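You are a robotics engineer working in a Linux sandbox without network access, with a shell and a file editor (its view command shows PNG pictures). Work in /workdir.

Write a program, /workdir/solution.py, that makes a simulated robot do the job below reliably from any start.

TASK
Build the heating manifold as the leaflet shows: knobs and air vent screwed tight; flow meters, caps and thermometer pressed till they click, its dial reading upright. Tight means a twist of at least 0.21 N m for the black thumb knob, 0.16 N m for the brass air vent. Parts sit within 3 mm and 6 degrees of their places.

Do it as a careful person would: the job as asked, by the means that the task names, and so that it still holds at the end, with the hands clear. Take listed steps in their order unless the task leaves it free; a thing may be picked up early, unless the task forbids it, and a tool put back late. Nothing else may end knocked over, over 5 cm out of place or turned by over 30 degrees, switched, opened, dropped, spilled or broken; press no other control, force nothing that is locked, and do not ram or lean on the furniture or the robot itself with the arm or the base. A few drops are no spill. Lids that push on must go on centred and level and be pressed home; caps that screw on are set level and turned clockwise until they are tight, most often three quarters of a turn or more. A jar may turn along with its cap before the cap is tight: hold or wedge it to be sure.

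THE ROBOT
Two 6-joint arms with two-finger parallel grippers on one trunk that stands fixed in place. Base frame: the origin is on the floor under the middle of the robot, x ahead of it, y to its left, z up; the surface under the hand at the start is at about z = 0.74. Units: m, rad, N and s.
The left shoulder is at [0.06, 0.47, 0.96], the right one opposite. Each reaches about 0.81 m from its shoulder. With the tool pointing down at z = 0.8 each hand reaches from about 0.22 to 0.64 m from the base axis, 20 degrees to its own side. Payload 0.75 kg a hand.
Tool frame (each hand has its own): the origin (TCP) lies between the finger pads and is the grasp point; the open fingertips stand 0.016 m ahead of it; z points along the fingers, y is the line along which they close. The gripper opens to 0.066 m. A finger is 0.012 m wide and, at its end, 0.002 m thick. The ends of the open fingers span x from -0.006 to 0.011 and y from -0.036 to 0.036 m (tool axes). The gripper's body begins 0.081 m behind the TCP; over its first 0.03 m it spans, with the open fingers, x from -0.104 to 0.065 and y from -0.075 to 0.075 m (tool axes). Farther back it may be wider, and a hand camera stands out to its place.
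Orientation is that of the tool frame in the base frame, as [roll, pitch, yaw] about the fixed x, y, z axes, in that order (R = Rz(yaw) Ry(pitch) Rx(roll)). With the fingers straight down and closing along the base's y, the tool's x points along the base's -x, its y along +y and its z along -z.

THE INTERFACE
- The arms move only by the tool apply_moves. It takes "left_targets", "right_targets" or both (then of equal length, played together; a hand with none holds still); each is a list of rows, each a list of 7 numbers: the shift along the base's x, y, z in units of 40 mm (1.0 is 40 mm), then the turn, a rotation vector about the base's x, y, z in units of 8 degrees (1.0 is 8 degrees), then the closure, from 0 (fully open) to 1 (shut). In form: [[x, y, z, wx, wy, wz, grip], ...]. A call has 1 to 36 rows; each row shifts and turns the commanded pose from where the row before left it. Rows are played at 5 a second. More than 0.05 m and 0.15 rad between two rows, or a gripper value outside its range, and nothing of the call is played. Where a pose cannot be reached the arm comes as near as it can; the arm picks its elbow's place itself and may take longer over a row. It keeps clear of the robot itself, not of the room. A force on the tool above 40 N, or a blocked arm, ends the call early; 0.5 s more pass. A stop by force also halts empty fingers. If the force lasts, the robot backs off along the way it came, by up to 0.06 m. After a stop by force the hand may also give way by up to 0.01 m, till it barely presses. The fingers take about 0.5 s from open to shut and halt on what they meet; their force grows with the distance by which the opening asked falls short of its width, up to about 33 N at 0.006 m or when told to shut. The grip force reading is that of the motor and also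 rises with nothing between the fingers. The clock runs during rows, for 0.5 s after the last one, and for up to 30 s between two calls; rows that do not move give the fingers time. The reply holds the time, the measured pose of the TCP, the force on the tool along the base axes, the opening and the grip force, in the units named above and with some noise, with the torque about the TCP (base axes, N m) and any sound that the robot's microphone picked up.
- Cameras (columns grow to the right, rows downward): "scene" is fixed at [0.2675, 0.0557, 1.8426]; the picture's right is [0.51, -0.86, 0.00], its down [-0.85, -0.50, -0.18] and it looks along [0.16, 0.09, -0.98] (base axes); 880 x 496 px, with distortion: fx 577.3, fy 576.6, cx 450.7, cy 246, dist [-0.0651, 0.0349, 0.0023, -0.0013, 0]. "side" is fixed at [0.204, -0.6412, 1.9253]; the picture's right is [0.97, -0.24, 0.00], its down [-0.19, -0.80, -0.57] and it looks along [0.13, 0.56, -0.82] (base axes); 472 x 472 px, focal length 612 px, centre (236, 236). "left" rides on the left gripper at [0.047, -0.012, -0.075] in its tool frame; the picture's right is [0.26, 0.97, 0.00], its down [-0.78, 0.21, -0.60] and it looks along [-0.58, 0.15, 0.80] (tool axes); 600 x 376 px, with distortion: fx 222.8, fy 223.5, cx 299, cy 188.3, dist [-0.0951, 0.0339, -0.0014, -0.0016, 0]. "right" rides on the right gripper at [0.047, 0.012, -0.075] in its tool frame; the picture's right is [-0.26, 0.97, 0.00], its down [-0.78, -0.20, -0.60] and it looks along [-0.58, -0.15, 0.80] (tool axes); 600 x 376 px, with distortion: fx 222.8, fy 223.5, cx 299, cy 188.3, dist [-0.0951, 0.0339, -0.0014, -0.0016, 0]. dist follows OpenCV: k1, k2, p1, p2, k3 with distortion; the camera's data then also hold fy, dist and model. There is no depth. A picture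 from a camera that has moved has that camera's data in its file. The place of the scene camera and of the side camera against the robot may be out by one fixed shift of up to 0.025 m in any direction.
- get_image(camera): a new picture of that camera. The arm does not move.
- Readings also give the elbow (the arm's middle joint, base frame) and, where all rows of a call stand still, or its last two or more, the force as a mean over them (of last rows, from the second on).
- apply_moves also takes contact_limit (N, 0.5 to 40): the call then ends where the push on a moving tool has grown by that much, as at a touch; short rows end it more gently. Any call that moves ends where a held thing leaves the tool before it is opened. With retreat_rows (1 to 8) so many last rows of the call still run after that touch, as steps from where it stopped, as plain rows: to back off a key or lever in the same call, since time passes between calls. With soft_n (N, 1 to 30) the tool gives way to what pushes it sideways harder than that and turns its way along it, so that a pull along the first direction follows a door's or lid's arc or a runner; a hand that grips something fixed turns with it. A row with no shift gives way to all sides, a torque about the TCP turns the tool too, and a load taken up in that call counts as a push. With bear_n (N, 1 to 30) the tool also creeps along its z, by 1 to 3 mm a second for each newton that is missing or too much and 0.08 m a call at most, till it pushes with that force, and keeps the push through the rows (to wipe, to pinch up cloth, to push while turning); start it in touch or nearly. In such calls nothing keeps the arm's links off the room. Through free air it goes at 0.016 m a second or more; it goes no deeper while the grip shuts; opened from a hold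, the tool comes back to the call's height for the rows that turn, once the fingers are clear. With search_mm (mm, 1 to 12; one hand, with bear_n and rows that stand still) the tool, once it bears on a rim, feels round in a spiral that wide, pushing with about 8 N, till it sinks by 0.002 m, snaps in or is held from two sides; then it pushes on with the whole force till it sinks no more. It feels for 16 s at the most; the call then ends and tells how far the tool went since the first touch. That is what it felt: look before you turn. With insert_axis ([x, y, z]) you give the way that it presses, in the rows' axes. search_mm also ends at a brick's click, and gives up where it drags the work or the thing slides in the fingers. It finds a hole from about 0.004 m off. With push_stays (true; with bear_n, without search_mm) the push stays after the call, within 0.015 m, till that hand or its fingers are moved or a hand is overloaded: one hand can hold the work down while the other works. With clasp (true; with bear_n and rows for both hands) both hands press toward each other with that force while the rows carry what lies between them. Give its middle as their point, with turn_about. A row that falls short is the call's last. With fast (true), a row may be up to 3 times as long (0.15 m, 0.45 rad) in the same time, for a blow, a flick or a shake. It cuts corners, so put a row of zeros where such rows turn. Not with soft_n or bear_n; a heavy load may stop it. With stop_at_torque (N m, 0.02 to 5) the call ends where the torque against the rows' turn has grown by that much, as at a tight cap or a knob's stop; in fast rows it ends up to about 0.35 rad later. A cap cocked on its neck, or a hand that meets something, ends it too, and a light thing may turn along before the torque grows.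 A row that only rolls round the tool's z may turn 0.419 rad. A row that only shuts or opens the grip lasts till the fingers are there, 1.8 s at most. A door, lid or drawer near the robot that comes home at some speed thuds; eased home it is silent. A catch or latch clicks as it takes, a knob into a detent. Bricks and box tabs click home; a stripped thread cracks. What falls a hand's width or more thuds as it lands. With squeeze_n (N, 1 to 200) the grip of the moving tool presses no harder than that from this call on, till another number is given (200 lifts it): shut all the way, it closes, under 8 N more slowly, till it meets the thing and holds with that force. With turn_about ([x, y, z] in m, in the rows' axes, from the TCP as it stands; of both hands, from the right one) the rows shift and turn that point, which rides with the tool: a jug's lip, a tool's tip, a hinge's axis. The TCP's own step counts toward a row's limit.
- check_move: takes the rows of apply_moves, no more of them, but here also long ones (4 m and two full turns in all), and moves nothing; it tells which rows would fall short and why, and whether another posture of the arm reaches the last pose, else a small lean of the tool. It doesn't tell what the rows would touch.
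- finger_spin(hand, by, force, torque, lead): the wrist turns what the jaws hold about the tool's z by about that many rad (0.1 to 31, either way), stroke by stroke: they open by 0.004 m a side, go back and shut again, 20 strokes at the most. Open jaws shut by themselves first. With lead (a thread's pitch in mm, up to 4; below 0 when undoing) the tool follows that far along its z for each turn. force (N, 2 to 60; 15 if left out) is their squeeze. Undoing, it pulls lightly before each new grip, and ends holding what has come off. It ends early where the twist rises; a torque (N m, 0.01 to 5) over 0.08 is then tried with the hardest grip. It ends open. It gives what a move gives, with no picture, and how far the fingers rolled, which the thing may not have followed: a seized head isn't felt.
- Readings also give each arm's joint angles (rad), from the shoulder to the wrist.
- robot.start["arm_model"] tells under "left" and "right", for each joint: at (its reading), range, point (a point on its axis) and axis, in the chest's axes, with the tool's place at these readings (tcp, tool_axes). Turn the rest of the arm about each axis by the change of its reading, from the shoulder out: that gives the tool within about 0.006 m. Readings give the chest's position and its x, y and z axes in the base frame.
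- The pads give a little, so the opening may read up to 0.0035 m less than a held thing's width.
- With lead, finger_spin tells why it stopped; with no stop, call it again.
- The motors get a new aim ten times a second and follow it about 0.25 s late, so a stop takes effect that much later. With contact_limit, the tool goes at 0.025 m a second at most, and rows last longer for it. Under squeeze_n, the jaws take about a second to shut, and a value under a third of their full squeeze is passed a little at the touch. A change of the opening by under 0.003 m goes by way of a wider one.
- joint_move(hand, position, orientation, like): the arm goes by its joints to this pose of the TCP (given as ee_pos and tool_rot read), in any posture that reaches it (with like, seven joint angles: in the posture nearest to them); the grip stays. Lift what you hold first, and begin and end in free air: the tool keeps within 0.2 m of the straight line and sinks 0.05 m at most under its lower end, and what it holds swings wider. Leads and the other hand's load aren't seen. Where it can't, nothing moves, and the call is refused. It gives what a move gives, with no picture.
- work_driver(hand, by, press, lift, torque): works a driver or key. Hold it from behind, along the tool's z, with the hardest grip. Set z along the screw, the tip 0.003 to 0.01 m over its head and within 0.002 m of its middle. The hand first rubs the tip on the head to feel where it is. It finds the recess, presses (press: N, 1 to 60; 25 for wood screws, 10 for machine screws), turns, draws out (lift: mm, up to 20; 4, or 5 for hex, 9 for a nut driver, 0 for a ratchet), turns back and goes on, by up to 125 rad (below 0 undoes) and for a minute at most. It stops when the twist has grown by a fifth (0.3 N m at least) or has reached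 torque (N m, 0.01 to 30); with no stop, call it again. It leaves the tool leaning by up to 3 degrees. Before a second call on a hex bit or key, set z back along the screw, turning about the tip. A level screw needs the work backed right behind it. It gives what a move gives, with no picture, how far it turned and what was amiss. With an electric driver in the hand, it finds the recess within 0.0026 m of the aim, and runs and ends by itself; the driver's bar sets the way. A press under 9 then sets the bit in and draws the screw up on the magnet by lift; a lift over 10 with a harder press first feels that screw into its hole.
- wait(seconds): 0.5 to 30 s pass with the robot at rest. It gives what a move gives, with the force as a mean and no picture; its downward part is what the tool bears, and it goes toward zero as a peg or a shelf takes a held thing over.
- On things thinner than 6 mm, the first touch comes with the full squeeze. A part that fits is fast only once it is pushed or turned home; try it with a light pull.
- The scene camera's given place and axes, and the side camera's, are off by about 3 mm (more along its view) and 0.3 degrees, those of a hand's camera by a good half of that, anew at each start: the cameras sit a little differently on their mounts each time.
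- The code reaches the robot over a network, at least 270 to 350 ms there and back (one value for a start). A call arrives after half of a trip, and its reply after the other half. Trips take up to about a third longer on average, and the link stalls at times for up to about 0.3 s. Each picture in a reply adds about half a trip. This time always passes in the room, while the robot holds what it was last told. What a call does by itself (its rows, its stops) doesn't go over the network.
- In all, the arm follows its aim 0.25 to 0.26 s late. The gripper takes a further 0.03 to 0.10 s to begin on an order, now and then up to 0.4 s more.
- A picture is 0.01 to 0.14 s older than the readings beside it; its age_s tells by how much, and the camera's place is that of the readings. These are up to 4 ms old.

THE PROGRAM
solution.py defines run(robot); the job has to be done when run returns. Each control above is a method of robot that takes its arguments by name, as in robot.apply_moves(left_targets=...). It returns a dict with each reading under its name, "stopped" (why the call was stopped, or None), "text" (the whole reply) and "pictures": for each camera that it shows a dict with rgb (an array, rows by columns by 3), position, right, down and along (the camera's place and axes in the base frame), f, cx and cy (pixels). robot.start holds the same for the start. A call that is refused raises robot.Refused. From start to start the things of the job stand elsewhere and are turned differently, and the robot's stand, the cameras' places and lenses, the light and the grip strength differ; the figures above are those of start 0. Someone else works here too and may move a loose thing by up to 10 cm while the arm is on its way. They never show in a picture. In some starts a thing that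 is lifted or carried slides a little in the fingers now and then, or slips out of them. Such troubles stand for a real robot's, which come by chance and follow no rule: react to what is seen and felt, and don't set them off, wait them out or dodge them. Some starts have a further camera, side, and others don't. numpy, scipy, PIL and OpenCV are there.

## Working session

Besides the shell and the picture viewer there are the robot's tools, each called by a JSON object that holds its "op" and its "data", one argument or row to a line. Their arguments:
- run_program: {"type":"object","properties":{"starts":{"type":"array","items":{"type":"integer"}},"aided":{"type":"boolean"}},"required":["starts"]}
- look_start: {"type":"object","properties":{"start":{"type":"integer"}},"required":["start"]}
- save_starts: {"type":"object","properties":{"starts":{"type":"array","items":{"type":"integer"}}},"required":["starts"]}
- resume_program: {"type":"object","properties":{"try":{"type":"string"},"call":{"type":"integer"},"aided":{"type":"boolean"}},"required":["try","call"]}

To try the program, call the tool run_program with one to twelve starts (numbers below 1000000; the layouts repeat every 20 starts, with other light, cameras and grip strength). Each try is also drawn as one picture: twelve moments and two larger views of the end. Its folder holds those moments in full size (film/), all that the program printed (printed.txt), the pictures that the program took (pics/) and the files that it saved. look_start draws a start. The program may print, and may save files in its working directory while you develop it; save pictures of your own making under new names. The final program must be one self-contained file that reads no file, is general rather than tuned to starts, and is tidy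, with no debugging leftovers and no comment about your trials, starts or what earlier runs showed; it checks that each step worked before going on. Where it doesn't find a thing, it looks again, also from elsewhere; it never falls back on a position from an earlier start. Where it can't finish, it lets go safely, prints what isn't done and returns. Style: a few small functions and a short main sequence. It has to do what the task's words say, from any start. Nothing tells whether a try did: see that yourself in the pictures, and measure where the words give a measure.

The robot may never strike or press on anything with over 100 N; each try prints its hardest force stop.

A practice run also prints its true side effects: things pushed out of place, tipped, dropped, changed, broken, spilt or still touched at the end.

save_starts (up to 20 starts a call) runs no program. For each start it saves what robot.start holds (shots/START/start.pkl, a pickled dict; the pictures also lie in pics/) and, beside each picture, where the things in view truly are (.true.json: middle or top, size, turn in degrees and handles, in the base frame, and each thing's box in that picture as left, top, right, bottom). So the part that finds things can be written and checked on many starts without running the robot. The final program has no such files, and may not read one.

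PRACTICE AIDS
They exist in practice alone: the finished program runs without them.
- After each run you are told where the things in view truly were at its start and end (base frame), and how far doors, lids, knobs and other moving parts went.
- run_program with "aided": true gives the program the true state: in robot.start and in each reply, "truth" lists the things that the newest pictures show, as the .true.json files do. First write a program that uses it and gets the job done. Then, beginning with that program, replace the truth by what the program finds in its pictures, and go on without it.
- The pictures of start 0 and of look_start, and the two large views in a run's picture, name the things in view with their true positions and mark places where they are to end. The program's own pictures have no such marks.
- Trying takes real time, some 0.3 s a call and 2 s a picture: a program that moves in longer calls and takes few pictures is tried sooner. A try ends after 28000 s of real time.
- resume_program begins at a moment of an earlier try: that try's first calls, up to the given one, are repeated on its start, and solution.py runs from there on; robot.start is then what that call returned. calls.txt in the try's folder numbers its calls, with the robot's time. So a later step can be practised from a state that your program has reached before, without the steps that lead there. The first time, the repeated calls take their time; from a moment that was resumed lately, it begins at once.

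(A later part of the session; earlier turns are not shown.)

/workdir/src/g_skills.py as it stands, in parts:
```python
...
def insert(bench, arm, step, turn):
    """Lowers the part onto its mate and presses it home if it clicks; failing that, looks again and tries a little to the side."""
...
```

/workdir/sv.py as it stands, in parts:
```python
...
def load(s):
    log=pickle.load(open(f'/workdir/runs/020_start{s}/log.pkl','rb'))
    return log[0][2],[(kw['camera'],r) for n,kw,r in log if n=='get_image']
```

View /workdir/runs/029_start216/film.png

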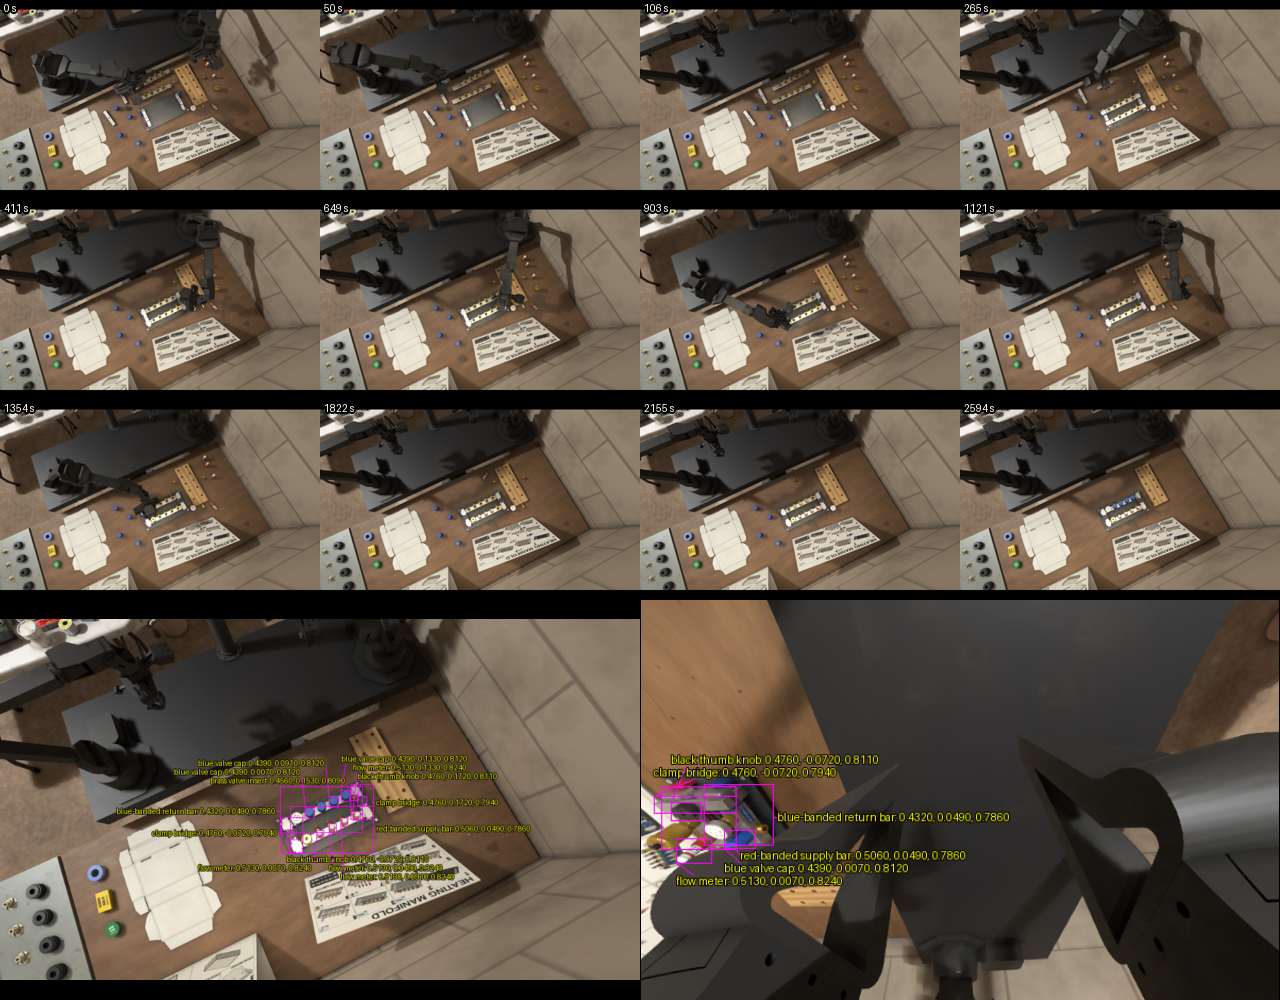

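```bash
cd /workdir && ./ll 029 216 910 1035 150 | tail -110; cat tr.py; cat tt.py; cat lz.py | head -30
```

```text
944 travel R (214.8 -100 917.3|-10 0 y180) -> [-0.8 0.1 3.4|1.6 0 0.3]
945 fit#327 assembly 0.63/0.32 [0.9 1.9 2.7|0.1 -0.3 0.2]
946 travel R (9.3 -226.6 1008 y-79) -> [0.2 -1.4 -4.6|0.6 -0.9 0.2]
947 travel L (381 219.2 918.6|11.4 -9.6 y140) -> [2.4 0.1 4.8|-0.5 -0.5 0.1]
948 fit#328 assembly 0.65/0.62 [-0.3 -0.1 0.1|-0.1 -0.1 -0.1]
949 travel L (470 229.4 918.7|0 -20 y90) -> [0.6 -0.6 2.7|0.4 -1.1 0]
950 fit#329 assembly 0.65/0.84 [-0.6 0.9 -0.5|0.1 0.2 0]
951 travel L (530.5 99.7 918.7|17.2 -9.8 y150) -> [-0.1 -1.1 6.8|-1.9 0.2 -0.1]
952 fit#330 assembly 0.71/0.22 [0.3 -1.1 1.2|-0.1 -0.1 0.3]
953 travel L (534.2 352.4 917.3|-8.6 -5 y-150) -> [0 1.9 -6.2|-1.2 0.2 -0.1]
954 fit#331 assembly 0.52/0.01 [0.4 1.3 -1.2|0.1 0 0.1]
955 travel L (492.4 404.2 917.3|-5 -8.6 y-120) -> [0.5 0.8 -1.8|-0.5 0.2 -0.1]
956 fit#332 assembly 0.00/0.00 [0 0 0|0 0 0]
957 travel L (532.4 401.4 918.3|4.3 2.5 y-150) -> [-0.5 -1.2 0.8|0.8 -0.7 -0.2]
958 fit#333 assembly 0.00/0.00 [0 0 0|0 0 0]
959 travel L (294.2 347.6 917.3|-8.6 5 y150) -> [-1.2 -0.8 -7.1|0.7 -0.1 -0.2]
960 fit#334 assembly 0.69/0.43 [-1.1 -0.5 1.3|-0.1 -0.1 -0.2]
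961 travel L (252.8 350 918.3|5 0 y180) -> [-0.7 1.2 -0.9|-0.4 0.1 0.1]
962 fit#335 assembly 0.00/0.00 [0 0 0|0 0 0]
963 travel L (212.8 250 918.3|5 0 y180) -> [-0.3 -1 0.1|-0.5 0.1 0]
964 fit#336 assembly 0.68/0.30 [0.3 -0.7 1.1|-0.1 -0.1 0]
965 travel L (9.3 226.6 1008 y79) -> [-1 1.3 0|-0.5 -0.7 -0.4]
965 found 6 of 6, cpu 2
965 insert(248.1 101.2 747.7|79.9 0.3 y8.5) 0.61
965 -> cpu5
965 next_move 14 -> Move(2.3 insert(248.1 101.2 747.7|79.9 0.3 y8.5) L tilt36 w18 own)
965 pick Move(2.3 insert(248.1 101.2 747.7|79.9 0.3 y8.5) L tilt36 w18 own)
965 approach L insert(248.1 101.2 747.7|79.9 0.3 y8.5) (-11.2 0 24.6|44 0 y0) 42
966 travel L (270.4 101 818|-35.9 0.8 y1.6) -> [4.2 -3.3 7.5|-0.8 -1.5 0.4]
967 fit#337 insert 0.65/1.00 [1 -1.4 -1|0.4 -2.4 -2.1]
970 fit#338 insert 0.68/1.00 [0.7 -0.2 1.7|0.2 0.8 -0.7]
974 settle L (271.6 98.2 764.4|-34.2 2.9 y-0.9) -> True [0.6 -0.1 1.3|-0.1 -0.4 0]
974 -> (249.9 99.6 748.4|78 -2.6 y7.3)
975 shut L insert 18 -> w17.7 F[-7 7 3]
977 fit#339 insert 0.73/0.99 [0.6 0.4 0.3|-0.1 -1 0.1]
977 fit#340 insert 0.74/0.97 [1.2 0.4 0.8|-2.1 -0.6 -0.1]
977 drop_off L True -> (441.9 145.4 798 y-0.1),(0 0 0 y50)
977 mount L insert@(0, 84, 31) (0 0 0 y50)
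977 insert L insert@(0, 84, 31) (0 0 0 y50)
978 travel L (435.9 138.1 871|25.4 31.4 y49.8) -> [-1.3 1.8 0.6|-1.7 -0.1 1.2]
978 offer L insert@(0, 84, 31) (0 0 0 y50)
979 lower L (441.9 145.4 795 y49.9) 35 -> 35.35 [-0.7 -1.1 35.3|0.6 -0.2 -0.7]w17.7 F[ 1 -2 3]
980 fit#341 insert 0.62/0.98 [-2.8 -2.8 1.1|-6.5 5.7 0.3]
980 fit#342 insert 0.44/0.80 [-0.4 3.7 -11.7|18.2 -12.8 -2.3]
980 fit#343 assembly 0.69/0.21 [1.1 -2.1 4.2|0.2 -0.1 0.1]
981 lower L (442.8 143.2 799.4|-0.1 -0.2 y50) 26 -> 20.06 [-1.3 4.8 20.1|-0.1 0.3 0.2]w17.7 F[-6 11 2]
982 fit#344 insert 0.49/1.00 [-4.1 -7.4 -1.7|-0.9 0.1 0.1]
982 fit#345 insert 0.44/1.00 [1.6 -1.5 -16.9|16.1 -17.4 1.5]
982 fit#346 assembly 0.63/0.19 [1.3 -2.8 3.1|-0.4 0 -0.1]
982 -> (443.3 142.8 797.4|0 0.4 y49.8)
990 settle L (442.1 143.1 839.9|30.1 37 y49.3) -> False [-0.9 -0.9 -2.7|-0.2 -0.3 0.3]
991 lower L (443.3 142.8 797.4|0 0.4 y49.8) 15 -> 14.86 [-0.6 0.5 14.9|-0.1 0.6 0]w17.7 F[0 0 3]
992 lower L (443.3 142.8 797.4|0 0.4 y49.8) 6 -> 14.88 [1 -0.7 14.9|-0.4 -0.4 0.1]w17.7 F[-2 1 11]
993 offer L insert@(0, 84, 31) (0 0 0 y50)
994 lower L (441.9 145.4 795 y49.9) 35 -> 37.31 [0.3 -2.2 37.3|-0.6 0.4 -0.1]w17.7 F[ 1 -2 3]
995 fit#347 insert 0.34/1.00 [-2 0.8 -5.8|6.9 -7.3 -3.4]
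995 fit#348 insert 0.54/1.00 [1.7 2.4 -19.1|16.1 -19.7 -5.4]
995 fit#349 assembly 0.62/0.22 [0.9 -2.5 4.4|-0.1 -0.1 0]
996 lower L (442.8 143 799.2|-0.1 0.1 y49.8) 26 -> 9.679 [-2.5 1.4 9.7|0.6 -0.3 0.2]w17.7 F[ 0 -1 -5]
997 fit#350 insert 0.55/1.00 [5.4 3.6 2.2|1 -2.1 1.7]
997 fit#351 insert 0.55/1.00 [5.7 3.5 3.5|0.1 -2.6 1.9]
997 fit#352 assembly 0.64/0.26 [2.3 -2.4 3.7|-0.4 -0.6 0.4]
997 -> (443.3 143.2 798.1|-0.6 0.4 y50.2)
1005 settle L (449.6 149.8 854.9|10.1 23.5 y49.1) -> False [-0.5 -0.8 2.1|-0.3 -0.2 -0.2]
1006 lower L (443.3 143.2 798.1|-0.6 0.4 y50.2) 15 -> 15.35 [0.7 -0.4 15.3|0.1 0.2 0]w17.7 F[-2 2 2]
1007 lower L (443.3 143.2 798.1|-0.6 0.4 y50.2) 6 -> 7.197 [0.4 -0.9 7.2|-0.3 0.1 0]w17.7 F[ 2 -2 3]
1008 lower L (443.3 143.2 798.1|-0.6 0.4 y50.2) 3 -> 2.707 [-0.7 0.4 2.7|0.2 0.4 0]w17.7 F[0 1 4]
1010 let_go L 42 -> 
1010 check_seat L insert(441.9 145.4 798 y49.9) insert@(0, 84, 31)
1011 fit#353 assembly 0.72/0.59 [1.8 -2 3.1|0.1 -0.5 0.2]
1011 fit#354 insert 0.50/0.79 [0.2 -0.2 -3.3|0.6 0.2 0]
1011 -> cpu12
1011 do_step 15
1011 next_move 15 -> Move(0.6 cap(598.5 -174.7 739.8|-0.5 0.3 y0) R tilt25 w28 own)
1011 pick Move(0.6 cap(598.5 -174.7 739.8|-0.5 0.3 y0) R tilt25 w28 own)
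1011 approach R cap(598.5 -174.7 739.8|-0.5 0.3 y0) (-0.2 -0.1 36.7|21.5 12.2 y-150) 52
1012 travel L (9.3 226.6 1008 y79) -> [-3.7 3.3 -12.2|-0.1 2.2 -0.9]
1013 travel R (597.9 -174.6 831.5|22 11.9 y-149.7) -> [6.9 1.9 16.4|0.7 -1.3 -0.2]
1014 fit#355 cap 0.65/1.00 [-1.7 0.6 -1.1|-0.1 0.1 0]
1017 fit#356 cap 0.66/1.00 [-0.7 0.1 -0.1|0 0 0]
1018 settle R (595.5 -173.9 775.3|22 11.8 y-149.7) -> True [0.3 0.6 1.7|-0.4 0.1 0.3]
1018 -> (596 -174.1 738.6|-0.5 0.4 y0)
1019 shut R cap 28 -> w27.3 F[2 1 3]
1021 fit#357 cap 0.73/0.89 [0.5 0.6 -0.6|0.2 0.5 -0.8]
1021 fit#358 cap 0.75/0.90 [0.5 0.6 -0.6|0.2 0.5 -4.2]
1021 drop_off R True -> (441.6 19.4 795.5 y-0.1),(0 0 0 y20)
1021 mount R cap@(0, -42, 30.5) (0 0 0 y20)
1021 insert R cap@(0, -42, 30.5) (0 0 0 y20)
1022 travel R (440.7 18.8 899.8|16.1 19.8 y-129.6) -> [-3.6 -0.6 -1.5|-0.1 0.2 0.2]
1022 offer R cap@(0, -42, 30.5) (0 0 0 y20)
1023 lower R (441.6 19.4 794.5 y19.9) 52 -> 50.62 [-0.2 0.1 50.6|-0.3 0.8 0.4]w27.3 F[-1 -2 2]
1024 fit#359 cap 0.58/0.90 [-0.2 0 0.2|0.1 0 -0.5]
1024 fit#360 cap 0.58/0.91 [-0.4 0 0.2|0.3 0.2 -1.9]
1024 fit#361 assembly 0.60/0.81 [-0.7 0 1|-0.1 -0.4 -0.1]
1025 lower R (440.6 19.4 795.6|-0.4 0.1 y19.8) 43 -> 42.28 [0.1 -1.1 42.3|-0.2 0.4 -0.4]w27.3 F[2 2 3]
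1026 fit#362 cap 0.59/0.90 [0 -0.4 0.1|-0.6 -0.1 -0.1]
1026 fit#363 cap 0.59/0.90 [0 -0.4 0|-0.6 -0.1 -0.1]
1026 fit#364 assembly 0.58/0.78 [-0.7 0.2 0.5|0 -0.7 -0.1]
1026 -> (440.6 19.6 795|-0.7 0 y19.8)
1028 settle R (439.5 19.1 867.1|16.5 20.4 y-129) -> True [0 0.3 1|0.6 -0.3 0.1]
1029 lower R (440.6 19.6 795|-0.7 0 y19.8) 32 -> 32.81 [-0.4 -0.2 32.8|-0.7 0.4 -0.1]w27.3 F[1 0 3]
1030 lower R (440.6 19.6 795|-0.7 0 y19.8) 23 -> 22.67 [-0.6 -0.5 22.7|-0.6 0.4 0.1]w27.3 F[1 2 4]
1031 lower R (440.6 19.6 795|-0.7 0 y19.8) 1 -> 1.491 [-0.1 0 1.5|-0.6 0.4 0.3]w27.3 F[2 2 4]
1032 !! apply_moves None | heard: snap
1033 press R -> True w27.3 F[0 0 2] clicked True
1035 let_go R 52 -> 
1035 do_step 16
1035 next_move 16 -> Move(1.6 cap(502.4 -259.1 740.2|-0.2 0 y0) R tilt31 w28 own)
1035 pick Move(1.6 cap(502.4 -259.1 740.2|-0.2 0 y0) R tilt31 w28 own)
1035 approach R cap(502.4 -259.1 740.2|-0.2 0 y0) (-0.2 1.1 36.7|5.1 -30.5 y100) 52
# python3 tr.py 026_165 name [from to]: how the true places of things of that name change
import pickle,sys,glob,numpy as np
f=glob.glob('runs/'+sys.argv[1].replace('_','*start'))[0];L=pickle.load(open(f+'/log.pkl','rb'));a,b=(map(int,sys.argv[3:5]) if len(sys.argv)>3 else (0,1e9));seen=[]
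for n,name,kw,r in L['calls']:
    now=[(t['centre'],t.get('yaw'),t.get('tilt')) for t in r.get('truth',[]) if sys.argv[2] in t['name']]
    for c,y,t in now:
        if not any(np.linalg.norm(np.subtract(c,s[0]))<0.0009 and abs((t or 0)-(s[2] or 0))<2 and abs((y or 0)-(s[1] or 0))<3 for s in seen):
            if a<=n<=b: print(n,'%.0f %.0f %.0f'%tuple(np.array(c)*1000),'y%s t%s'%(y,t),end=' | ')
            seen.append((c,y,t))
print()
# python3 tt.py 026_160 call [name]: the truth at (or last before) that call
import pickle,sys,glob,numpy as np
f=glob.glob('runs/'+sys.argv[1].replace('_','*start'))[0];L=pickle.load(open(f+'/log.pkl','rb'));n0=int(sys.argv[2]);name=sys.argv[3] if len(sys.argv)>3 else ''
c=[c for c in L['calls'] if c[0]<=n0 and c[3].get('truth')][-1];print(c[0],c[1],c[2].get('camera',''),end=': ')
for t in c[3]['truth']:
    if name in t['name']: print(t['name'][:14],'%.0f %.0f %.0f'%tuple(np.array(t['centre'])*1000),'y%s t%s'%(t.get('yaw'),t.get('tilt')),np.round(np.array(t['size'])*1000) if name else '',end=' | ')
print()
# python3 lz.py 026_160 x,y,z(mm) half-width(mm) call... : crops of those calls' pictures round a point -> v/a.png
import sys;A=sys.argv[1:];sys.argv=sys.argv[:1]
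exec(open('/workdir/lg.py').read().split("if __name__")[0])
L=Log(A[0]);P=np.array(A[1].split(','),float)*MM;R=float(A[2])*MM;ims=[]
cams={no[0]:cam for s in L.surveys for no,cam,_ in s['views']};cams.update({e['no'][0]:e['camera'] for e in L.events if e['no']})
ns=[]
for a in A[3:]:
    if '-' in a: lo,hi=map(int,a.split('-'));ns+=[n for n in L.files if lo<=n<=hi]
    else: ns.append(int(a))
for n in ns:
    pic=L.pic((n,));v=View(pic,cams.get(n,camera_of(pic)));c=v.project(P);loc=apply(inverse(v.camera),P)
    if loc[2]<.02 or (c<0).any() or (c>v.size).any(): continue
    h=v.focal[0]*R/loc[2];W,H=400,300;sc=W/2/h;M=np.array([[sc,0,W/2-sc*c[0]],[0,sc,H/2-sc*c[1]]])
    im=cv2.warpAffine((255*(pic['rgb']/255.)**.75).astype(np.uint8),M,(W,H),flags=cv2.INTER_CUBIC);cv2.putText(im,'n%d'%n,(3,14),0,.5,(0,255,255),1);ims.append((sc,im[...,::-1].copy()))
if len(ims)>6 and any('-' in a for a in A[3:]): t=sorted(s for s,_ in ims)[5];ims=[i for i in ims if i[0]<=t]
mont([i for _,i in ims],'/workdir/v/a.png',3,1)
```

```bash
cd /workdir && python3 lz.py 029_216 441,143,815 45 977 980 982 995 997 1011; ./ll 029 216 910 938 150 | head -40; python3 tr.py 029_216 insert 900 1200
```

```text
910 fit#313 assembly 0.70/0.49 [0.5 -1.4 1.9|-0.1 -0.1 0]
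910 fit#314 insert 0.54/0.92 [-1.1 -0.4 -1|-0.5 1.5 0]
910 -> cpu5
910 do_step 14
910 next_move 14 -> Move(12 insert(554.8 313.5 750|84.1 -3.9 y0.1) L tilt4 w18 aside) cpu4
910 pick Move(12 insert(554.8 313.5 750|84.1 -3.9 y0.1) L tilt4 w18 aside)
910 approach L insert(554.8 313.5 750|84.1 -3.9 y0.1) (-12.5 0 20.5|90 0 y0) 42
911 travel L (574.2 312.1 819.1|4.4 0 y176.1) -> [0 2.8 -2.2|1.5 -1.8 0.2]
912 fit#315 insert 0.52/1.00 [0.7 -1.1 0.2|-0.4 -2.4 3.2]
915 fit#316 insert 0.55/1.00 [-1 -1.2 -0.7|-0.2 -0.3 1.8]
917 settle L (573.3 311.7 764.5|7.2 -0.1 y-178.8) -> True [0.3 0.6 0.9|0.6 -0.3 0.1]
917 -> (554.5 311.2 749.5|82.7 1.2 y-0.8)
918 shut L insert 18 -> w17.4 F[0 0 4]
920 fit#317 insert 0.56/0.89 [0.8 -0.9 -0.5|-0.5 -2.1 0.7]
920 fit#318 insert 0.56/0.86 [1.3 -0.7 -1.5|0.6 -2.5 -0.9]
920 drop_off L False -> (250.5 104 752.7|80 0 y180),
920 set_down L (250.5 104 752.7|80 0 y180)
921 travel L (272 104 795|-12.3 -0.1 y179.4) -> [-5 -1.3 -7.5|-0.3 1.2 -0.4]
922 fit#319 insert 0.62/0.89 [-0.1 0 -0.2|0 -0.6 0]
922 fit#320 insert 0.61/0.97 [0 0 -0.2|1.6 -0.1 0.9]
923 settle L (272.2 104 772|-12.8 0 y179.4) -> True [-0.2 -0.8 0.2|0.1 0.5 0]
924 lower L (250.5 104 752.7|80 0 y180) 4 -> 3.095 [-1.9 1.8 3.1|0.2 0 0.1]w17.4 F[-1 2 3]
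925 lower L (250.5 104 752.7|80 0 y180) 1 -> 2.153 [0 -1.5 2.2|-0.8 -0.6 0.1]w17.4 F[ 1 -1 7]
929 let_go L 42 -> 
929 survey 14
930 travel L (9.3 226.6 1008 y79) -> [-5.2 6.1 -10|0 -1.1 0.1]
932 travel R (380.8 -49 918.6|9.6 11.4 y-130) -> [3.1 0.5 10.7|0.9 -0.5 -0.7]
933 fit#321 assembly 0.63/0.78 [-0.3 0 0.3|0 -0.1 0.1]
934 travel R (440.1 -88.7 918.6|1.3 14.9 y-95) -> [-0.1 0.1 1|-0.3 -0.9 0.3]
935 fit#322 assembly 0.64/0.85 [-1.4 -0.2 -0.3|0.1 0.1 0.2]
936 travel R (570.6 -150 918.7|20 0 y180) -> [1.7 -2.7 4.2|1.8 -0.5 -0.1]
937 fit#323 assembly 0.00/0.00 [0 0 0|0 0 0]
938 travel R (450 -349.4 918.7|0 20 y-90) -> [-0.9 0.6 -8.5|-1.1 -1.9 0.1]
900 438 96 824 y124.0 t5 | 901 442 90 866 y123.0 t4 | 902 440 90 843 y123.0 t5 | 903 440 91 833 y124.0 t5 | 904 440 91 829 y124.0 t5 | 905 440 91 824 y124.0 t5 | 906 439 91 815 y123.0 t5 | 907 439 91 812 y123.0 t5 | 908 439 91 809 y123.0 t0 | 918 568 300 749 y87.0 t74 | 919 568 301 798 y88.0 t75 | 921 267 94 790 y90.0 t93 | 923 262 94 759 y90.0 t94 | 924 260 95 750 y90.0 t94 | 925 262 92 750 y90.0 t94 | 926 263 90 752 y90.0 t93 | 927 259 89 749 y86.0 t74 | 976 260 87 800 y84.0 t75 | 978 440 133 857 y125.0 t4 | 979 438 134 840 y125.0 t3 | 981 439 139 829 y126.0 t11 | 983 443 140 830 y126.0 t12 | 984 447 142 828 y126.0 t12 | 985 447 142 827 y126.0 t12 | 986 445 141 825 y126.0 t11 | 987 446 141 825 y126.0 t11 | 988 447 140 865 y126.0 t11 | 989 447 141 843 y126.0 t12 | 990 446 142 831 y126.0 t12 | 991 445 142 823 y126.0 t11 | 992 447 141 823 y126.0 t12 | 993 444 142 862 y126.0 t11 | 994 445 142 843 y126.0 t11 | 996 450 149 833 y130.0 t14 | 997 450 149 834 y130.0 t14 | 998 449 146 872 y129.0 t16 | 999 449 145 852 y129.0 t17 | 1000 449 144 846 y129.0 t16 | 1001 448 144 839 y129.0 t17 | 1003 448 145 838 y129.0 t17 | 1004 449 146 838 y129.0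 t16 | 1005 449 145 838 y129.0 t16 | 1006 449 144 835 y129.0 t17 | 1007 449 144 827 y129.0 t17 | 1008 448 145 822 y129.0 t17 | 1009 457 152 806 y154.0 t57 | 1032 456 152 806 y154.0 t57 | 1034 456 153 806 y154.0 t57 | 1096 439 7 809 y-131.0 t0 | 1126 456 153 807 y159.0 t49 | 1127 456 153 809 y163.0 t30 | 
```

View /workdir/v/a.png

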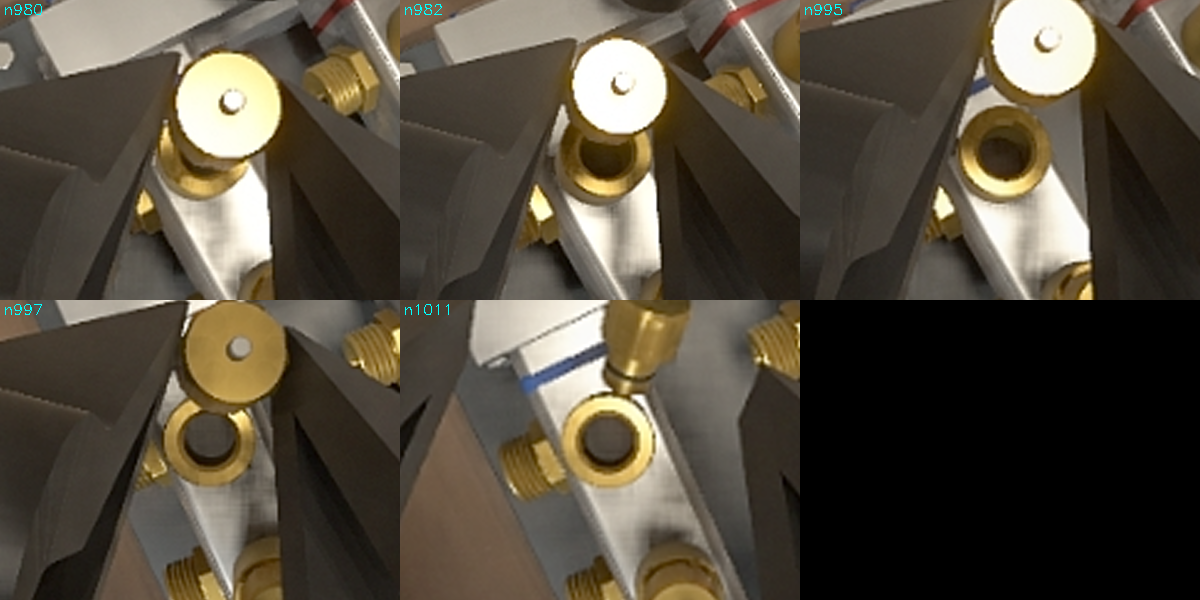

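```bash
cd /workdir && cat runs/029_start206/printed.txt; ./ll 029 206 37 200 150 | grep -vE "travel [LR] .*91[78]\.|assembly 0.00" | head -70; python3 tr.py 029_206 supply
```

```text
/workdir/runs/029_start206
Step 1, supply bar: stopped in row 16 (left hand): the held thing left the tool; the commanded pose is now the measured one
Step 1, supply bar: stopped in row 14 (left hand): the force on the tool passed its limit at 40 N (the readings are from after the stop); the commanded pose is now the measured one
Step 1, supply bar: no supply bar in sight
Step 1, supply bar: no supply bar in sight
Step 1, supply bar: no supply bar in sight
Not done: supply bar, return bar, bridge, bridge, knob, knob, vent, flow meter, flow meter, flow meter, flow meter, insert, insert, insert, insert, cap, cap, cap, cap, thermometer
calls 214 clock 649 real 889 cpu 110 rss 267
37 travel L (9.3 226.6 1008 y79) -> [-0.6 0.4 0.1|-0.5 -0.5 0.3]
37 found 21 of 21, cpu 25
37 rack(406.7 287 740.2|-0.4 0 y-0.1) 0.67
37 supply bar(358.9 42.7 740|0.2 0 y3.6) 0.59
37 return bar(275.4 58 740.1|-0.4 0.1 y-0.6) 0.48
37 bridge(522.8 -226.6 740.1|-0.3 -0.1 y175.4) 0.81
37 bridge(341.8 -198.8 740|-0.1 -0.1 y-7.2) 0.68
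37 knob(372.9 -141.2 740 y0) 0.75
37 thermometer(624 158.9 740.2|-0.5 0 y-163.9) 0.69
37 cap(607.4 16.7 740.1|-0.1 0 y0) 0.69
37 cap(675.8 -185.4 740|-0.1 0 y0) 0.67
37 cap(315.3 -147 740.1 y0) 0.67
37 knob(363.8 -311.1 740 y0) 0.65
37 vent(391.3 415.6 740.2|0 -0.1 y0) 0.63
37 cap(605.2 -109.4 740|-0.2 0 y0) 0.61
37 insert(632.8 245 740.1 y0) 0.60
37 flow meter(255.2 413.1 740.1|0.2 -0.1 y0) 0.59
37 insert(316.9 495 740.1|-0.1 -0.1 y0) 0.57
37 insert(532.5 204 740.1 y0) 0.56
37 flow meter(459.1 411.3 740.1|-0.1 0 y0) 0.54
37 flow meter(378.4 212.2 740|-0.1 -0.1 y0) 0.50
37 insert(212.3 49.9 740 y0) 0.47
37 flow meter(219.2 243.3 740|0 -0.1 y0) 0.37
37 -> cpu29
37 do_step 0
37 next_move 0 -> Move(0.7 supply bar(358.9 42.7 740|0.2 0 y3.6) L tilt25 w21 own)
37 pick Move(0.7 supply bar(358.9 42.7 740|0.2 0 y3.6) L tilt25 w21 own)
37 approach L supply bar(358.9 42.7 740|0.2 0 y3.6) (-0.2 0.1 50.7|21.5 -12.2 y150) 45
38 travel L (358.9 42.7 845.7|22 -10.8 y153.7) -> [2.2 -1.6 10.9|-0.8 0 -0.2]
39 fit#28 supply bar 0.56/0.80 [0.5 -0.2 0|0.2 -1.1 0.3]
39 fit#29 supply bar 0.50/0.62 [0.3 -0.2 0|0.2 -1.2 0.3]
39 fit#30 supply bar 0.45/0.85 [0.9 -0.4 -0.1|0 -1.3 0.3]
42 fit#31 supply bar 0.52/0.70 [0 0.4 0.3|-0.2 0.1 -0.1]
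42 fit#32 supply bar 0.48/0.57 [0.2 0.6 0|-0.1 0 -0.1]
42 fit#33 supply bar 0.43/0.71 [-0.1 0.2 0.5|-0.5 -0.1 -0.3]
44 settle L (358.5 43 791|23 -10.7 y153.7) -> True [0.5 0 0.9|0.1 -0.6 0.1]
44 -> (359.4 42.9 740.3|-0.8 0 y3.9)
45 shut L supply bar 21 -> w20.9 F[0 1 4]
47 fit#34 supply bar 0.41/0.66 [1.1 -0.6 -0.6|-0.5 -1.8 -0.1]
47 fit#35 supply bar 0.41/0.66 [0.8 -0.3 -0.7|-0.2 -0.5 0.2]
47 drop_off L True -> (521 41.5 764 y-0.2),
47 mount L supply bar@(37, 0, 24) 
47 insert L supply bar@(37, 0, 24) 
48 !! apply_moves stopped in row 16 (left hand): the held thing left the tool | 
48 TROUBLE in travel : stopped in row 16 (left hand): the held thing left the tool
48 free_hands 
50 let_go L 10.1 -> 
51 travel L (9.3 226.6 1008 y79) -> [-4.1 2.5 -18.1|1.1 -0.6 0.1]
51 survey 0
54 fit#36 assembly 0.62/0.86 [0.2 -0.3 0.1|-0.1 0 0]
56 fit#37 assembly 0.58/0.96 [0.1 0 -0.2|0.1 -0.1 0]
60 fit#39 assembly 0.54/1.00 [-0.3 1.3 0.1|0 -0.1 0.1]
62 fit#40 assembly 0.56/0.47 [0.6 0.8 0|0.2 0 -0.2]
64 fit#41 assembly 0.56/0.50 [1.1 0.6 0.7|0 -0.2 0.1]
66 fit#42 assembly 0.59/0.43 [0.6 -0.4 -0.1|-0.1 0 0.1]
67 travel R (9.3 -226.6 1008 y-79) -> [2 -2.9 -4.6|0.8 -1.1 -0.1]
69 fit#43 assembly 0.63/0.66 [0.5 -0.3 0|0 -0.1 0]
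71 fit#44 assembly 0.63/1.00 [-1.1 0.1 -0.4|0 0.1 0]
73 fit#45 assembly 0.61/0.41 [0.2 -0.6 0.7|-0.1 0 0.1]
81 fit#49 assembly 0.60/0.49 [-0.1 -0.8 0.2|0 -0.1 -0.1]
85 fit#51 assembly 0.56/0.39 [1.4 0.5 1|0 -0.1 0]
86 travel L (9.3 226.6 1008 y79) -> [-1.7 0.2 0.3|-0.5 -0.6 0.1]
86 found 18 of 20, cpu 20
86 supply bar(638.2 46.7 740.2|-0.1 -0.2 y2.8) 0.51
86 cap(635.3 -130.7 739.9|-0.1 0 y0) 0.63
86 -> cpu21
86 do_step 0
86 next_move 0 -> Move(46.7 supply bar(638.2 46.7 740.2|-0.1 -0.2 y2.8) L tilt45 w21 own)
86 pick Move(46.7 supply bar(638.2 46.7 740.2|-0.1 -0.2 y2.8) L tilt45 w21 own)
86 approach L supply bar(638.2 46.7 740.2|-0.1 -0.2 y2.8) (-2.8 1.6 50.1|37.8 -20.7 y150) 45
1 344 49 762 y-86.0 t0 | 46 340 54 805 y-86.0 t1 | 48 622 55 762 y-87.0 t0 | 94 617 63 797 y-83.0 t6 | 96 519 79 805 y-79.0 t31 | 97 476 99 846 y-71.0 t32 | 98 467 103 798 y-68.0 t44 | 99 457 116 862 y-63.0 t45 | 100 443 125 808 y-64.0 t50 | 101 444 129 796 y-65.0 t49 | 103 449 126 787 y-73.0 t56 | 105 449 125 787 y-73.0 t57 | 106 449 124 787 y-73.0 t57 | 107 451 124 785 y-68.0 t67 | 108 452 124 786 y-69.0 t62 | 
```

View /workdir/runs/029_start206/film.png

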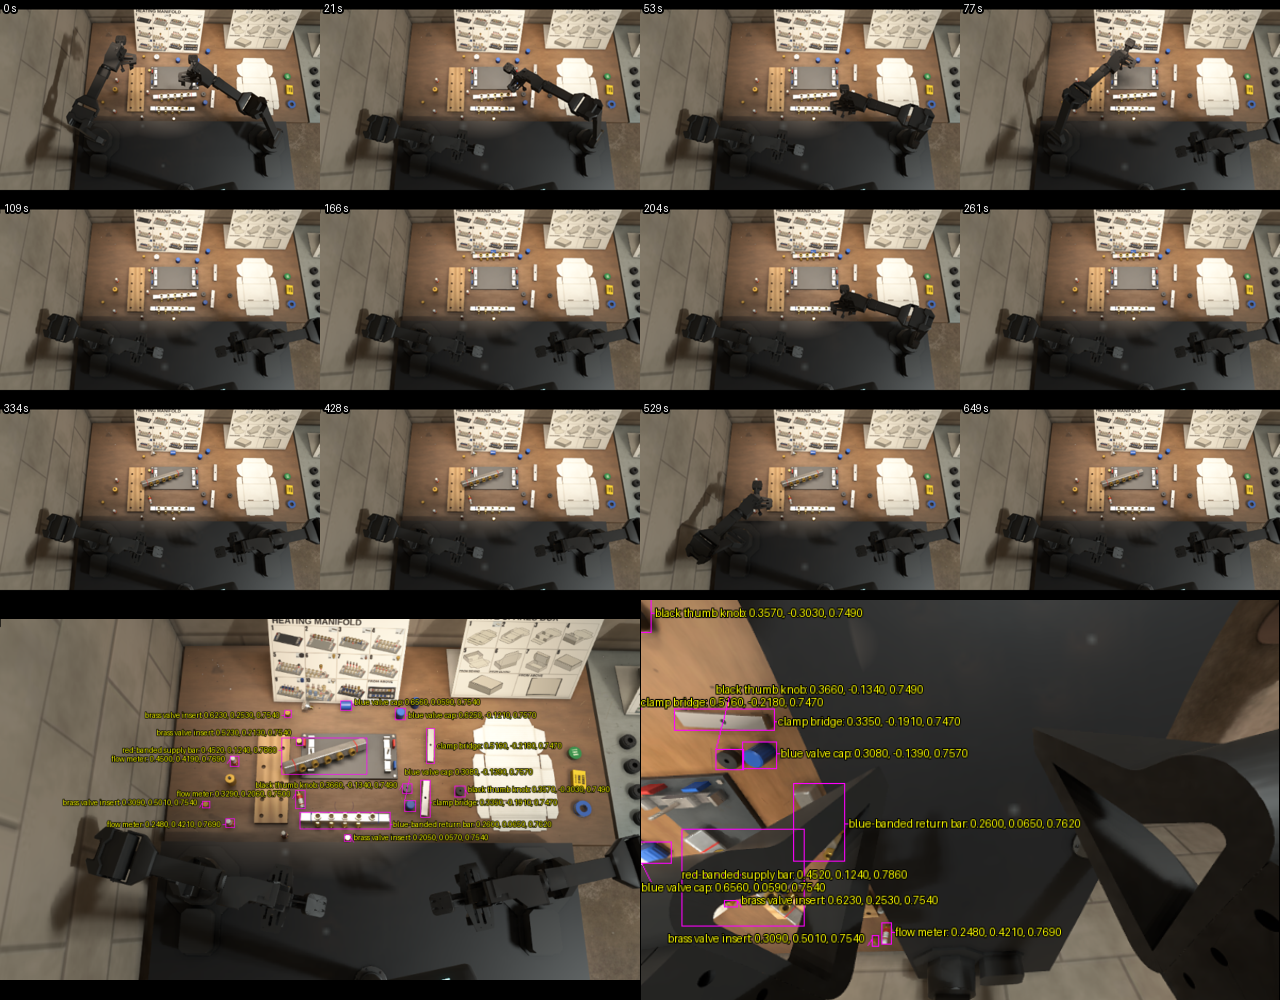

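```bash
cd /workdir && ./ll 029 206 86 112 170 | head -50; python3 - <<'E'
import pickle,numpy as np
L=pickle.load(open('runs/029_start206/log.pkl','rb'))
for n,name,kw,r in L['calls']:
    if 45<=n<=50 or 93<=n<=108:
        if name=='apply_moves':
            print(n,len(kw['left_targets']),np.round(r['left_ee_pos'],3),np.round(r['left_joint angles'],2),np.round(r['left_ft_force']),round(r['left_gripper_width']*1000,1),r['stopped'] and r['stopped'][:40])
E
```

```text
86 travel L (9.3 226.6 1008 y79) -> [-1.7 0.2 0.3|-0.5 -0.6 0.1]
86 found 18 of 20, cpu 20
86 supply bar(638.2 46.7 740.2|-0.1 -0.2 y2.8) 0.51
86 cap(635.3 -130.7 739.9|-0.1 0 y0) 0.63
86 -> cpu21
86 do_step 0
86 next_move 0 -> Move(46.7 supply bar(638.2 46.7 740.2|-0.1 -0.2 y2.8) L tilt45 w21 own)
86 pick Move(46.7 supply bar(638.2 46.7 740.2|-0.1 -0.2 y2.8) L tilt45 w21 own)
86 approach L supply bar(638.2 46.7 740.2|-0.1 -0.2 y2.8) (-2.8 1.6 50.1|37.8 -20.7 y150) 45
87 travel L (635.3 48 845.3|39.1 -18.7 y152.6) -> [4.1 -2.1 18.3|-1 -1.1 0]
88 fit#52 supply bar 0.52/0.67 [-0.2 0.7 0.6|-0.1 -0.5 0.2]
88 fit#53 supply bar 0.45/0.50 [-0.4 0.8 0.4|-0.2 -0.4 -0.5]
88 fit#54 supply bar 0.38/0.80 [0 0.5 0.5|-0.2 -0.3 0.1]
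91 fit#55 supply bar 0.49/0.70 [-0.4 0.1 0.1|0 0.2 0]
91 fit#56 supply bar 0.41/0.53 [-0.3 0.2 0|0.2 0.2 0.2]
91 fit#57 supply bar 0.36/0.83 [-0.2 0.1 -0.1|0 0.2 0.1]
92 settle L (634.5 48.9 791|39.4 -18.6 y152.8) -> True [-0.4 0 -2.1|-0.3 0.6 0]
92 -> (637.7 47.5 740.9|-0.3 -0.1 y3)
93 shut L supply bar 21 -> w21.1 F[-5 5 5]
95 fit#58 supply bar 0.43/0.67 [3.8 -0.9 -0.8|-1.7 -4.6 -0.6]
95 fit#59 supply bar 0.44/0.66 [3.9 -1 -1|-1.8 -4 -0.7]
95 drop_off L True -> (521 41.5 764 y-0.2),
95 mount L supply bar@(37, 0, 24) 
95 insert L supply bar@(37, 0, 24) 
96 !! apply_moves stopped in row 14 (left hand): the force on the tool passed its limit at 40 N  | 
96 TROUBLE in travel : stopped in row 14 (left hand): the force on the tool passed its limit at 40 N 
96 free_hands 
96 drop_off L -> (351.4 44 740.1 y0),
96 set_down L (351.4 44 740.1 y0)
97 !! apply_moves None | left hand out of reach, approached as far as the arm can: row 10 (row 10: joint 2 at its end (1 is at the shoulder); short by 0.007 m and 0.035 r
98 !! apply_moves stopped in row 1 (left hand): the force on the tool passed its limit at 40 N  | 
98 TROUBLE in travel : stopped in row 1 (left hand): the force on the tool passed its limit at 40 N 
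98 drop_off L -> (351.4 44 740.1 y0),
98 set_down L (351.4 44 740.1 y0)
99 !! apply_moves None | left hand out of reach, approached as far as the arm can: row 8 (row 8: the arm is stretched; short by 0.006 m and 0.035 rad)
100 !! apply_moves stopped in row 2 (left hand): the force on the tool passed its limit at 40 N  | 
100 TROUBLE in travel : stopped in row 2 (left hand): the force on the tool passed its limit at 40 N 
101 lower L (420.9 131.4 802.9|33.2 -33.6 y38.5) -6 -> -12.22 [1.2 3.7 -12.2|0.8 0.3 0.4]w21.6 F[-5 7 2]
102 lower L (420.9 131.4 802.9|33.2 -33.6 y38.5) -12 -> -12.17 [1.5 3.7 -12.2|0.7 0.5 0.4]w21.6 F[-6 9 7]
103 lower L (420.9 131.4 802.9|33.2 -33.6 y38.5) -18 -> -22 [3.3 1.9 -22|-0.5 0.1 0.4]w21.7 F[ 11 -11 3]
104 lower L (420.9 131.4 802.9|33.2 -33.6 y38.5) -24 -> -22.12 [3.1 1.9 -22.1|-0.3 -0.1 0.5]w21.7 F[2 2 4]
105 lower L (420.9 131.4 802.9|33.2 -33.6 y38.5) -30 -> -22.65 [3.5 1 -22.7|-0.1 -0.7 0.5]w21.7 F[2 3 9]
108 let_go L 31.7 -> 
109 travel L (9.3 226.6 1008 y79) -> [-2.7 0.7 -5.4|0.1 -0.8 -0.6]
109 survey 0
111 travel R (380.8 -49 918.6|9.6 11.4 y-130) -> [2.6 0.8 9.3|0.8 -0.3 -0.2]
112 fit#60 assembly 0.57/0.86 [0.2 -0.2 0.2|0 0 0]
45 1 [0.347 0.049 0.79 ] [ 1.06  0.59  0.    1.74 -0.53  0.48  1.04] [-2.  3.  6.] 20.9 None
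46 7 [0.343 0.054 0.833] [ 1.07  0.49  0.    1.73 -0.42  0.6   0.92] [  2.  -2. -13.] 20.9 None
48 16 [0.508 0.051 0.866] [ 0.78  0.75  0.    1.13 -0.09  0.85  0.31] [-4.  3. -1.] 0.1 stopped in row 16 (left hand): the held 
49 1 [0.508 0.051 0.866] [ 0.78  0.75  0.    1.13 -0.09  0.85  0.31] [-3.  3. -0.] 10.1 None
50 5 [0.509 0.051 0.906] [ 0.78  0.71  0.    1.06 -0.09  0.96  0.3 ] [ 2. -1. -6.] 10.1 None
93 1 [0.624 0.056 0.792] [ 0.68  1.03  0.    0.99 -0.44  0.35  0.56] [-6.  6.  6.] 21.1 None
94 7 [0.622 0.06  0.827] [ 0.7   1.05  0.    0.77 -0.36  0.74  0.48] [-16.  14.  -4.] 21.1 None
96 29 [0.519 0.069 0.836] [ 0.85  1.18  0.    0.41 -0.43  1.54  0.56] [-10.  13.  -4.] 21.2 stopped in row 14 (left hand): the force
97 36 [0.48  0.084 0.874] [ 0.9   1.2   0.    0.26 -0.48  1.86  0.6 ] [-5.  5. -5.] 21.1 None
98 36 [0.465 0.091 0.824] [ 0.92  1.15  0.    0.54 -0.47  1.72  0.72] [-12.  15.  -4.] 21.5 stopped in row 1 (left hand): the force 
99 36 [0.458 0.101 0.888] [ 0.91  1.19  0.    0.26 -0.51  2.    0.65] [-1.  3. -7.] 21.5 None
100 36 [0.438 0.109 0.833] [ 0.93  1.12  0.    0.6  -0.49  1.84  0.75] [-8. 14. -3.] 21.5 stopped in row 2 (left hand): the force 
101 4 [0.44  0.113 0.82 ] [ 0.93  1.15  0.    0.59 -0.49  1.84  0.76] [-9. 13.  1.] 21.6 None
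102 4 [0.44  0.113 0.82 ] [ 0.93  1.15  0.    0.59 -0.49  1.84  0.75] [-6. 10.  6.] 21.6 None
103 4 [0.442 0.112 0.812] [ 0.92  1.15  0.    0.61 -0.48  1.8   0.77] [ 13. -14.   4.] 21.7 None
104 3 [0.442 0.112 0.811] [ 0.93  1.15  0.    0.61 -0.48  1.8   0.78] [-7. 15.  2.] 21.7 None
105 4 [0.442 0.11  0.811] [ 0.93  1.15  0.    0.61 -0.49  1.8   0.78] [1. 4. 9.] 21.7 None
106 3 [0.442 0.11  0.811] [ 0.93  1.16  0.    0.59 -0.49  1.81  0.78] [-7. 15.  3.] 21.7 None
107 1 [0.443 0.11  0.812] [ 0.93  1.16  0.    0.59 -0.49  1.81  0.78] [ 2. -2.  2.] 33.2 None
108 5 [0.433 0.094 0.863] [ 0.96  1.15  0.    0.43 -0.5   1.95  0.71] [-4.  4. -3.] 31.8 None
```

```bash
cd /workdir
for d in runs/02[4-9]_*; do grep -HE "held thing left|slipped|not where it was|does not sit well" $d/printed.txt 2>/dev/null | sed 's/runs\///; s/\/printed.txt//; s/; the commanded.*//' | cut -c1-120; done; ls -d runs/02[4-9]_* | tr '\n' ' ' | sed 's/runs\///g; s/start//g'
```

```text
024_start142:Step 3, bridge: the bridge is not where it was
026_start160:Step 11, flow meter: stopped in row 10 (left hand): the held thing left the tool
026_start160:Step 15, insert: the insert slipped
026_start161:Step 15, insert: the thermometer is not where it was
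026_start167:Step 3, bridge: stopped in row 1 (left hand): the held thing left the tool
026_start171:Step 2, return bar: the return bar is not where it was
026_start173:Step 1, supply bar: the thermometer is not where it was
026_start173:Step 1, supply bar: the thermometer is not where it was
026_start173:Step 1, supply bar: the flow meter is not where it was
026_start178:Step 1, supply bar: stopped in row 7 (right hand): the held thing left the tool
028_start196:Step 1, supply bar: the supply bar is not where it was
029_start202:Step 1, supply bar: the supply bar is not where it was
029_start204:Step 2, return bar: the return bar is not where it was
029_start206:Step 1, supply bar: stopped in row 16 (left hand): the held thing left the tool
029_start215:Step 1, supply bar: the supply bar is not where it was
029_start216:Step 7, vent: stopped in row 7 (left hand): the held thing left the tool
024_140 024_141 024_142 024_149 025_140 025_142 026_160 026_161 026_165 026_167 026_168 026_169 026_170 026_171 026_173 026_178 027_182 027_184 027_186 027_194 028_1002 028_1006 028_1015 028_182 028_183 028_184 028_186 028_192 028_194 028_195 028_196 029_1022 029_1026 029_202 029_203 029_204 029_206 029_212 029_214 029_215 029_216 
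```

```bash
cd /workdir && cat > /tmp/a.py <<'E'
import pickle,glob,numpy as np,os
for d in sorted(glob.glob('runs/0[12]*')):
    f=d+'/log.pkl'
    if not os.path.exists(f): continue
    try: L=pickle.load(open(f,'rb'))
    except Exception as e: continue
    if not isinstance(L,dict) or 'calls' not in L: continue
    C=L['calls']
    for i,(n,name,kw,r) in enumerate(C):
        if r.get('stopped') and 'left the tool' in r['stopped']:
            h='left' if 'left hand' in r['stopped'] else 'right'
            p=np.array(r[h+'_ee_pos'])
            prev=[c for c in C[:i] if c[3].get('truth') and h+'_ee_pos' in c[3]][-1]
            q=np.array(prev[3][h+'_ee_pos'])
            t=min(prev[3]['truth'],key=lambda t:np.linalg.norm(t['centre']-q))
            old=[np.array(u['centre']) for u in prev[3]['truth']]
            new=[u for u in r.get('truth',[]) if min(np.linalg.norm(u['centre']-o) for o in old)>.005]
            print(d[5:],n,'clock %.0f'%r['clock'],r['stopped'][11:17],len(kw[h+'_targets']),t['name'][:22],np.round(t['centre'],3),'hand',np.round(p,3),'->',[(u['name'][:10],np.round(u['centre'],3).tolist(),u.get('tilt')) for u in new][:3])
E
python3 - < /tmp/a.py
```

```text
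026_start160 844 clock 1886 row 10 30 blue-banded return bar [0.482 0.099 0.786] hand [0.36  0.204 0.912] -> []
026_start167 171 clock 418 row 1  33 clamp bridge [0.317 0.051 0.798] hand [0.315 0.045 0.813] -> [('clamp brid', [0.353, 0.023, 0.747], 180)]
026_start178 854 clock 1657 row 7  7 red-banded supply bar [ 0.408 -0.149  0.762] hand [ 0.398 -0.148  0.834] -> []
029_start206 48 clock 156 row 16 16 red-banded supply bar [0.34  0.054 0.805] hand [0.508 0.051 0.866] -> [('red-banded', [0.622, 0.055, 0.762], 0), ('blue valve', [0.659, 0.056, 0.76], 83), ('blue valve', [0.625, -0.121, 0.757], 0)]
029_start216 451 clock 1138 row 7  7 flow meter [0.597 0.362 0.75 ] hand [0.51  0.424 0.845] -> []
```

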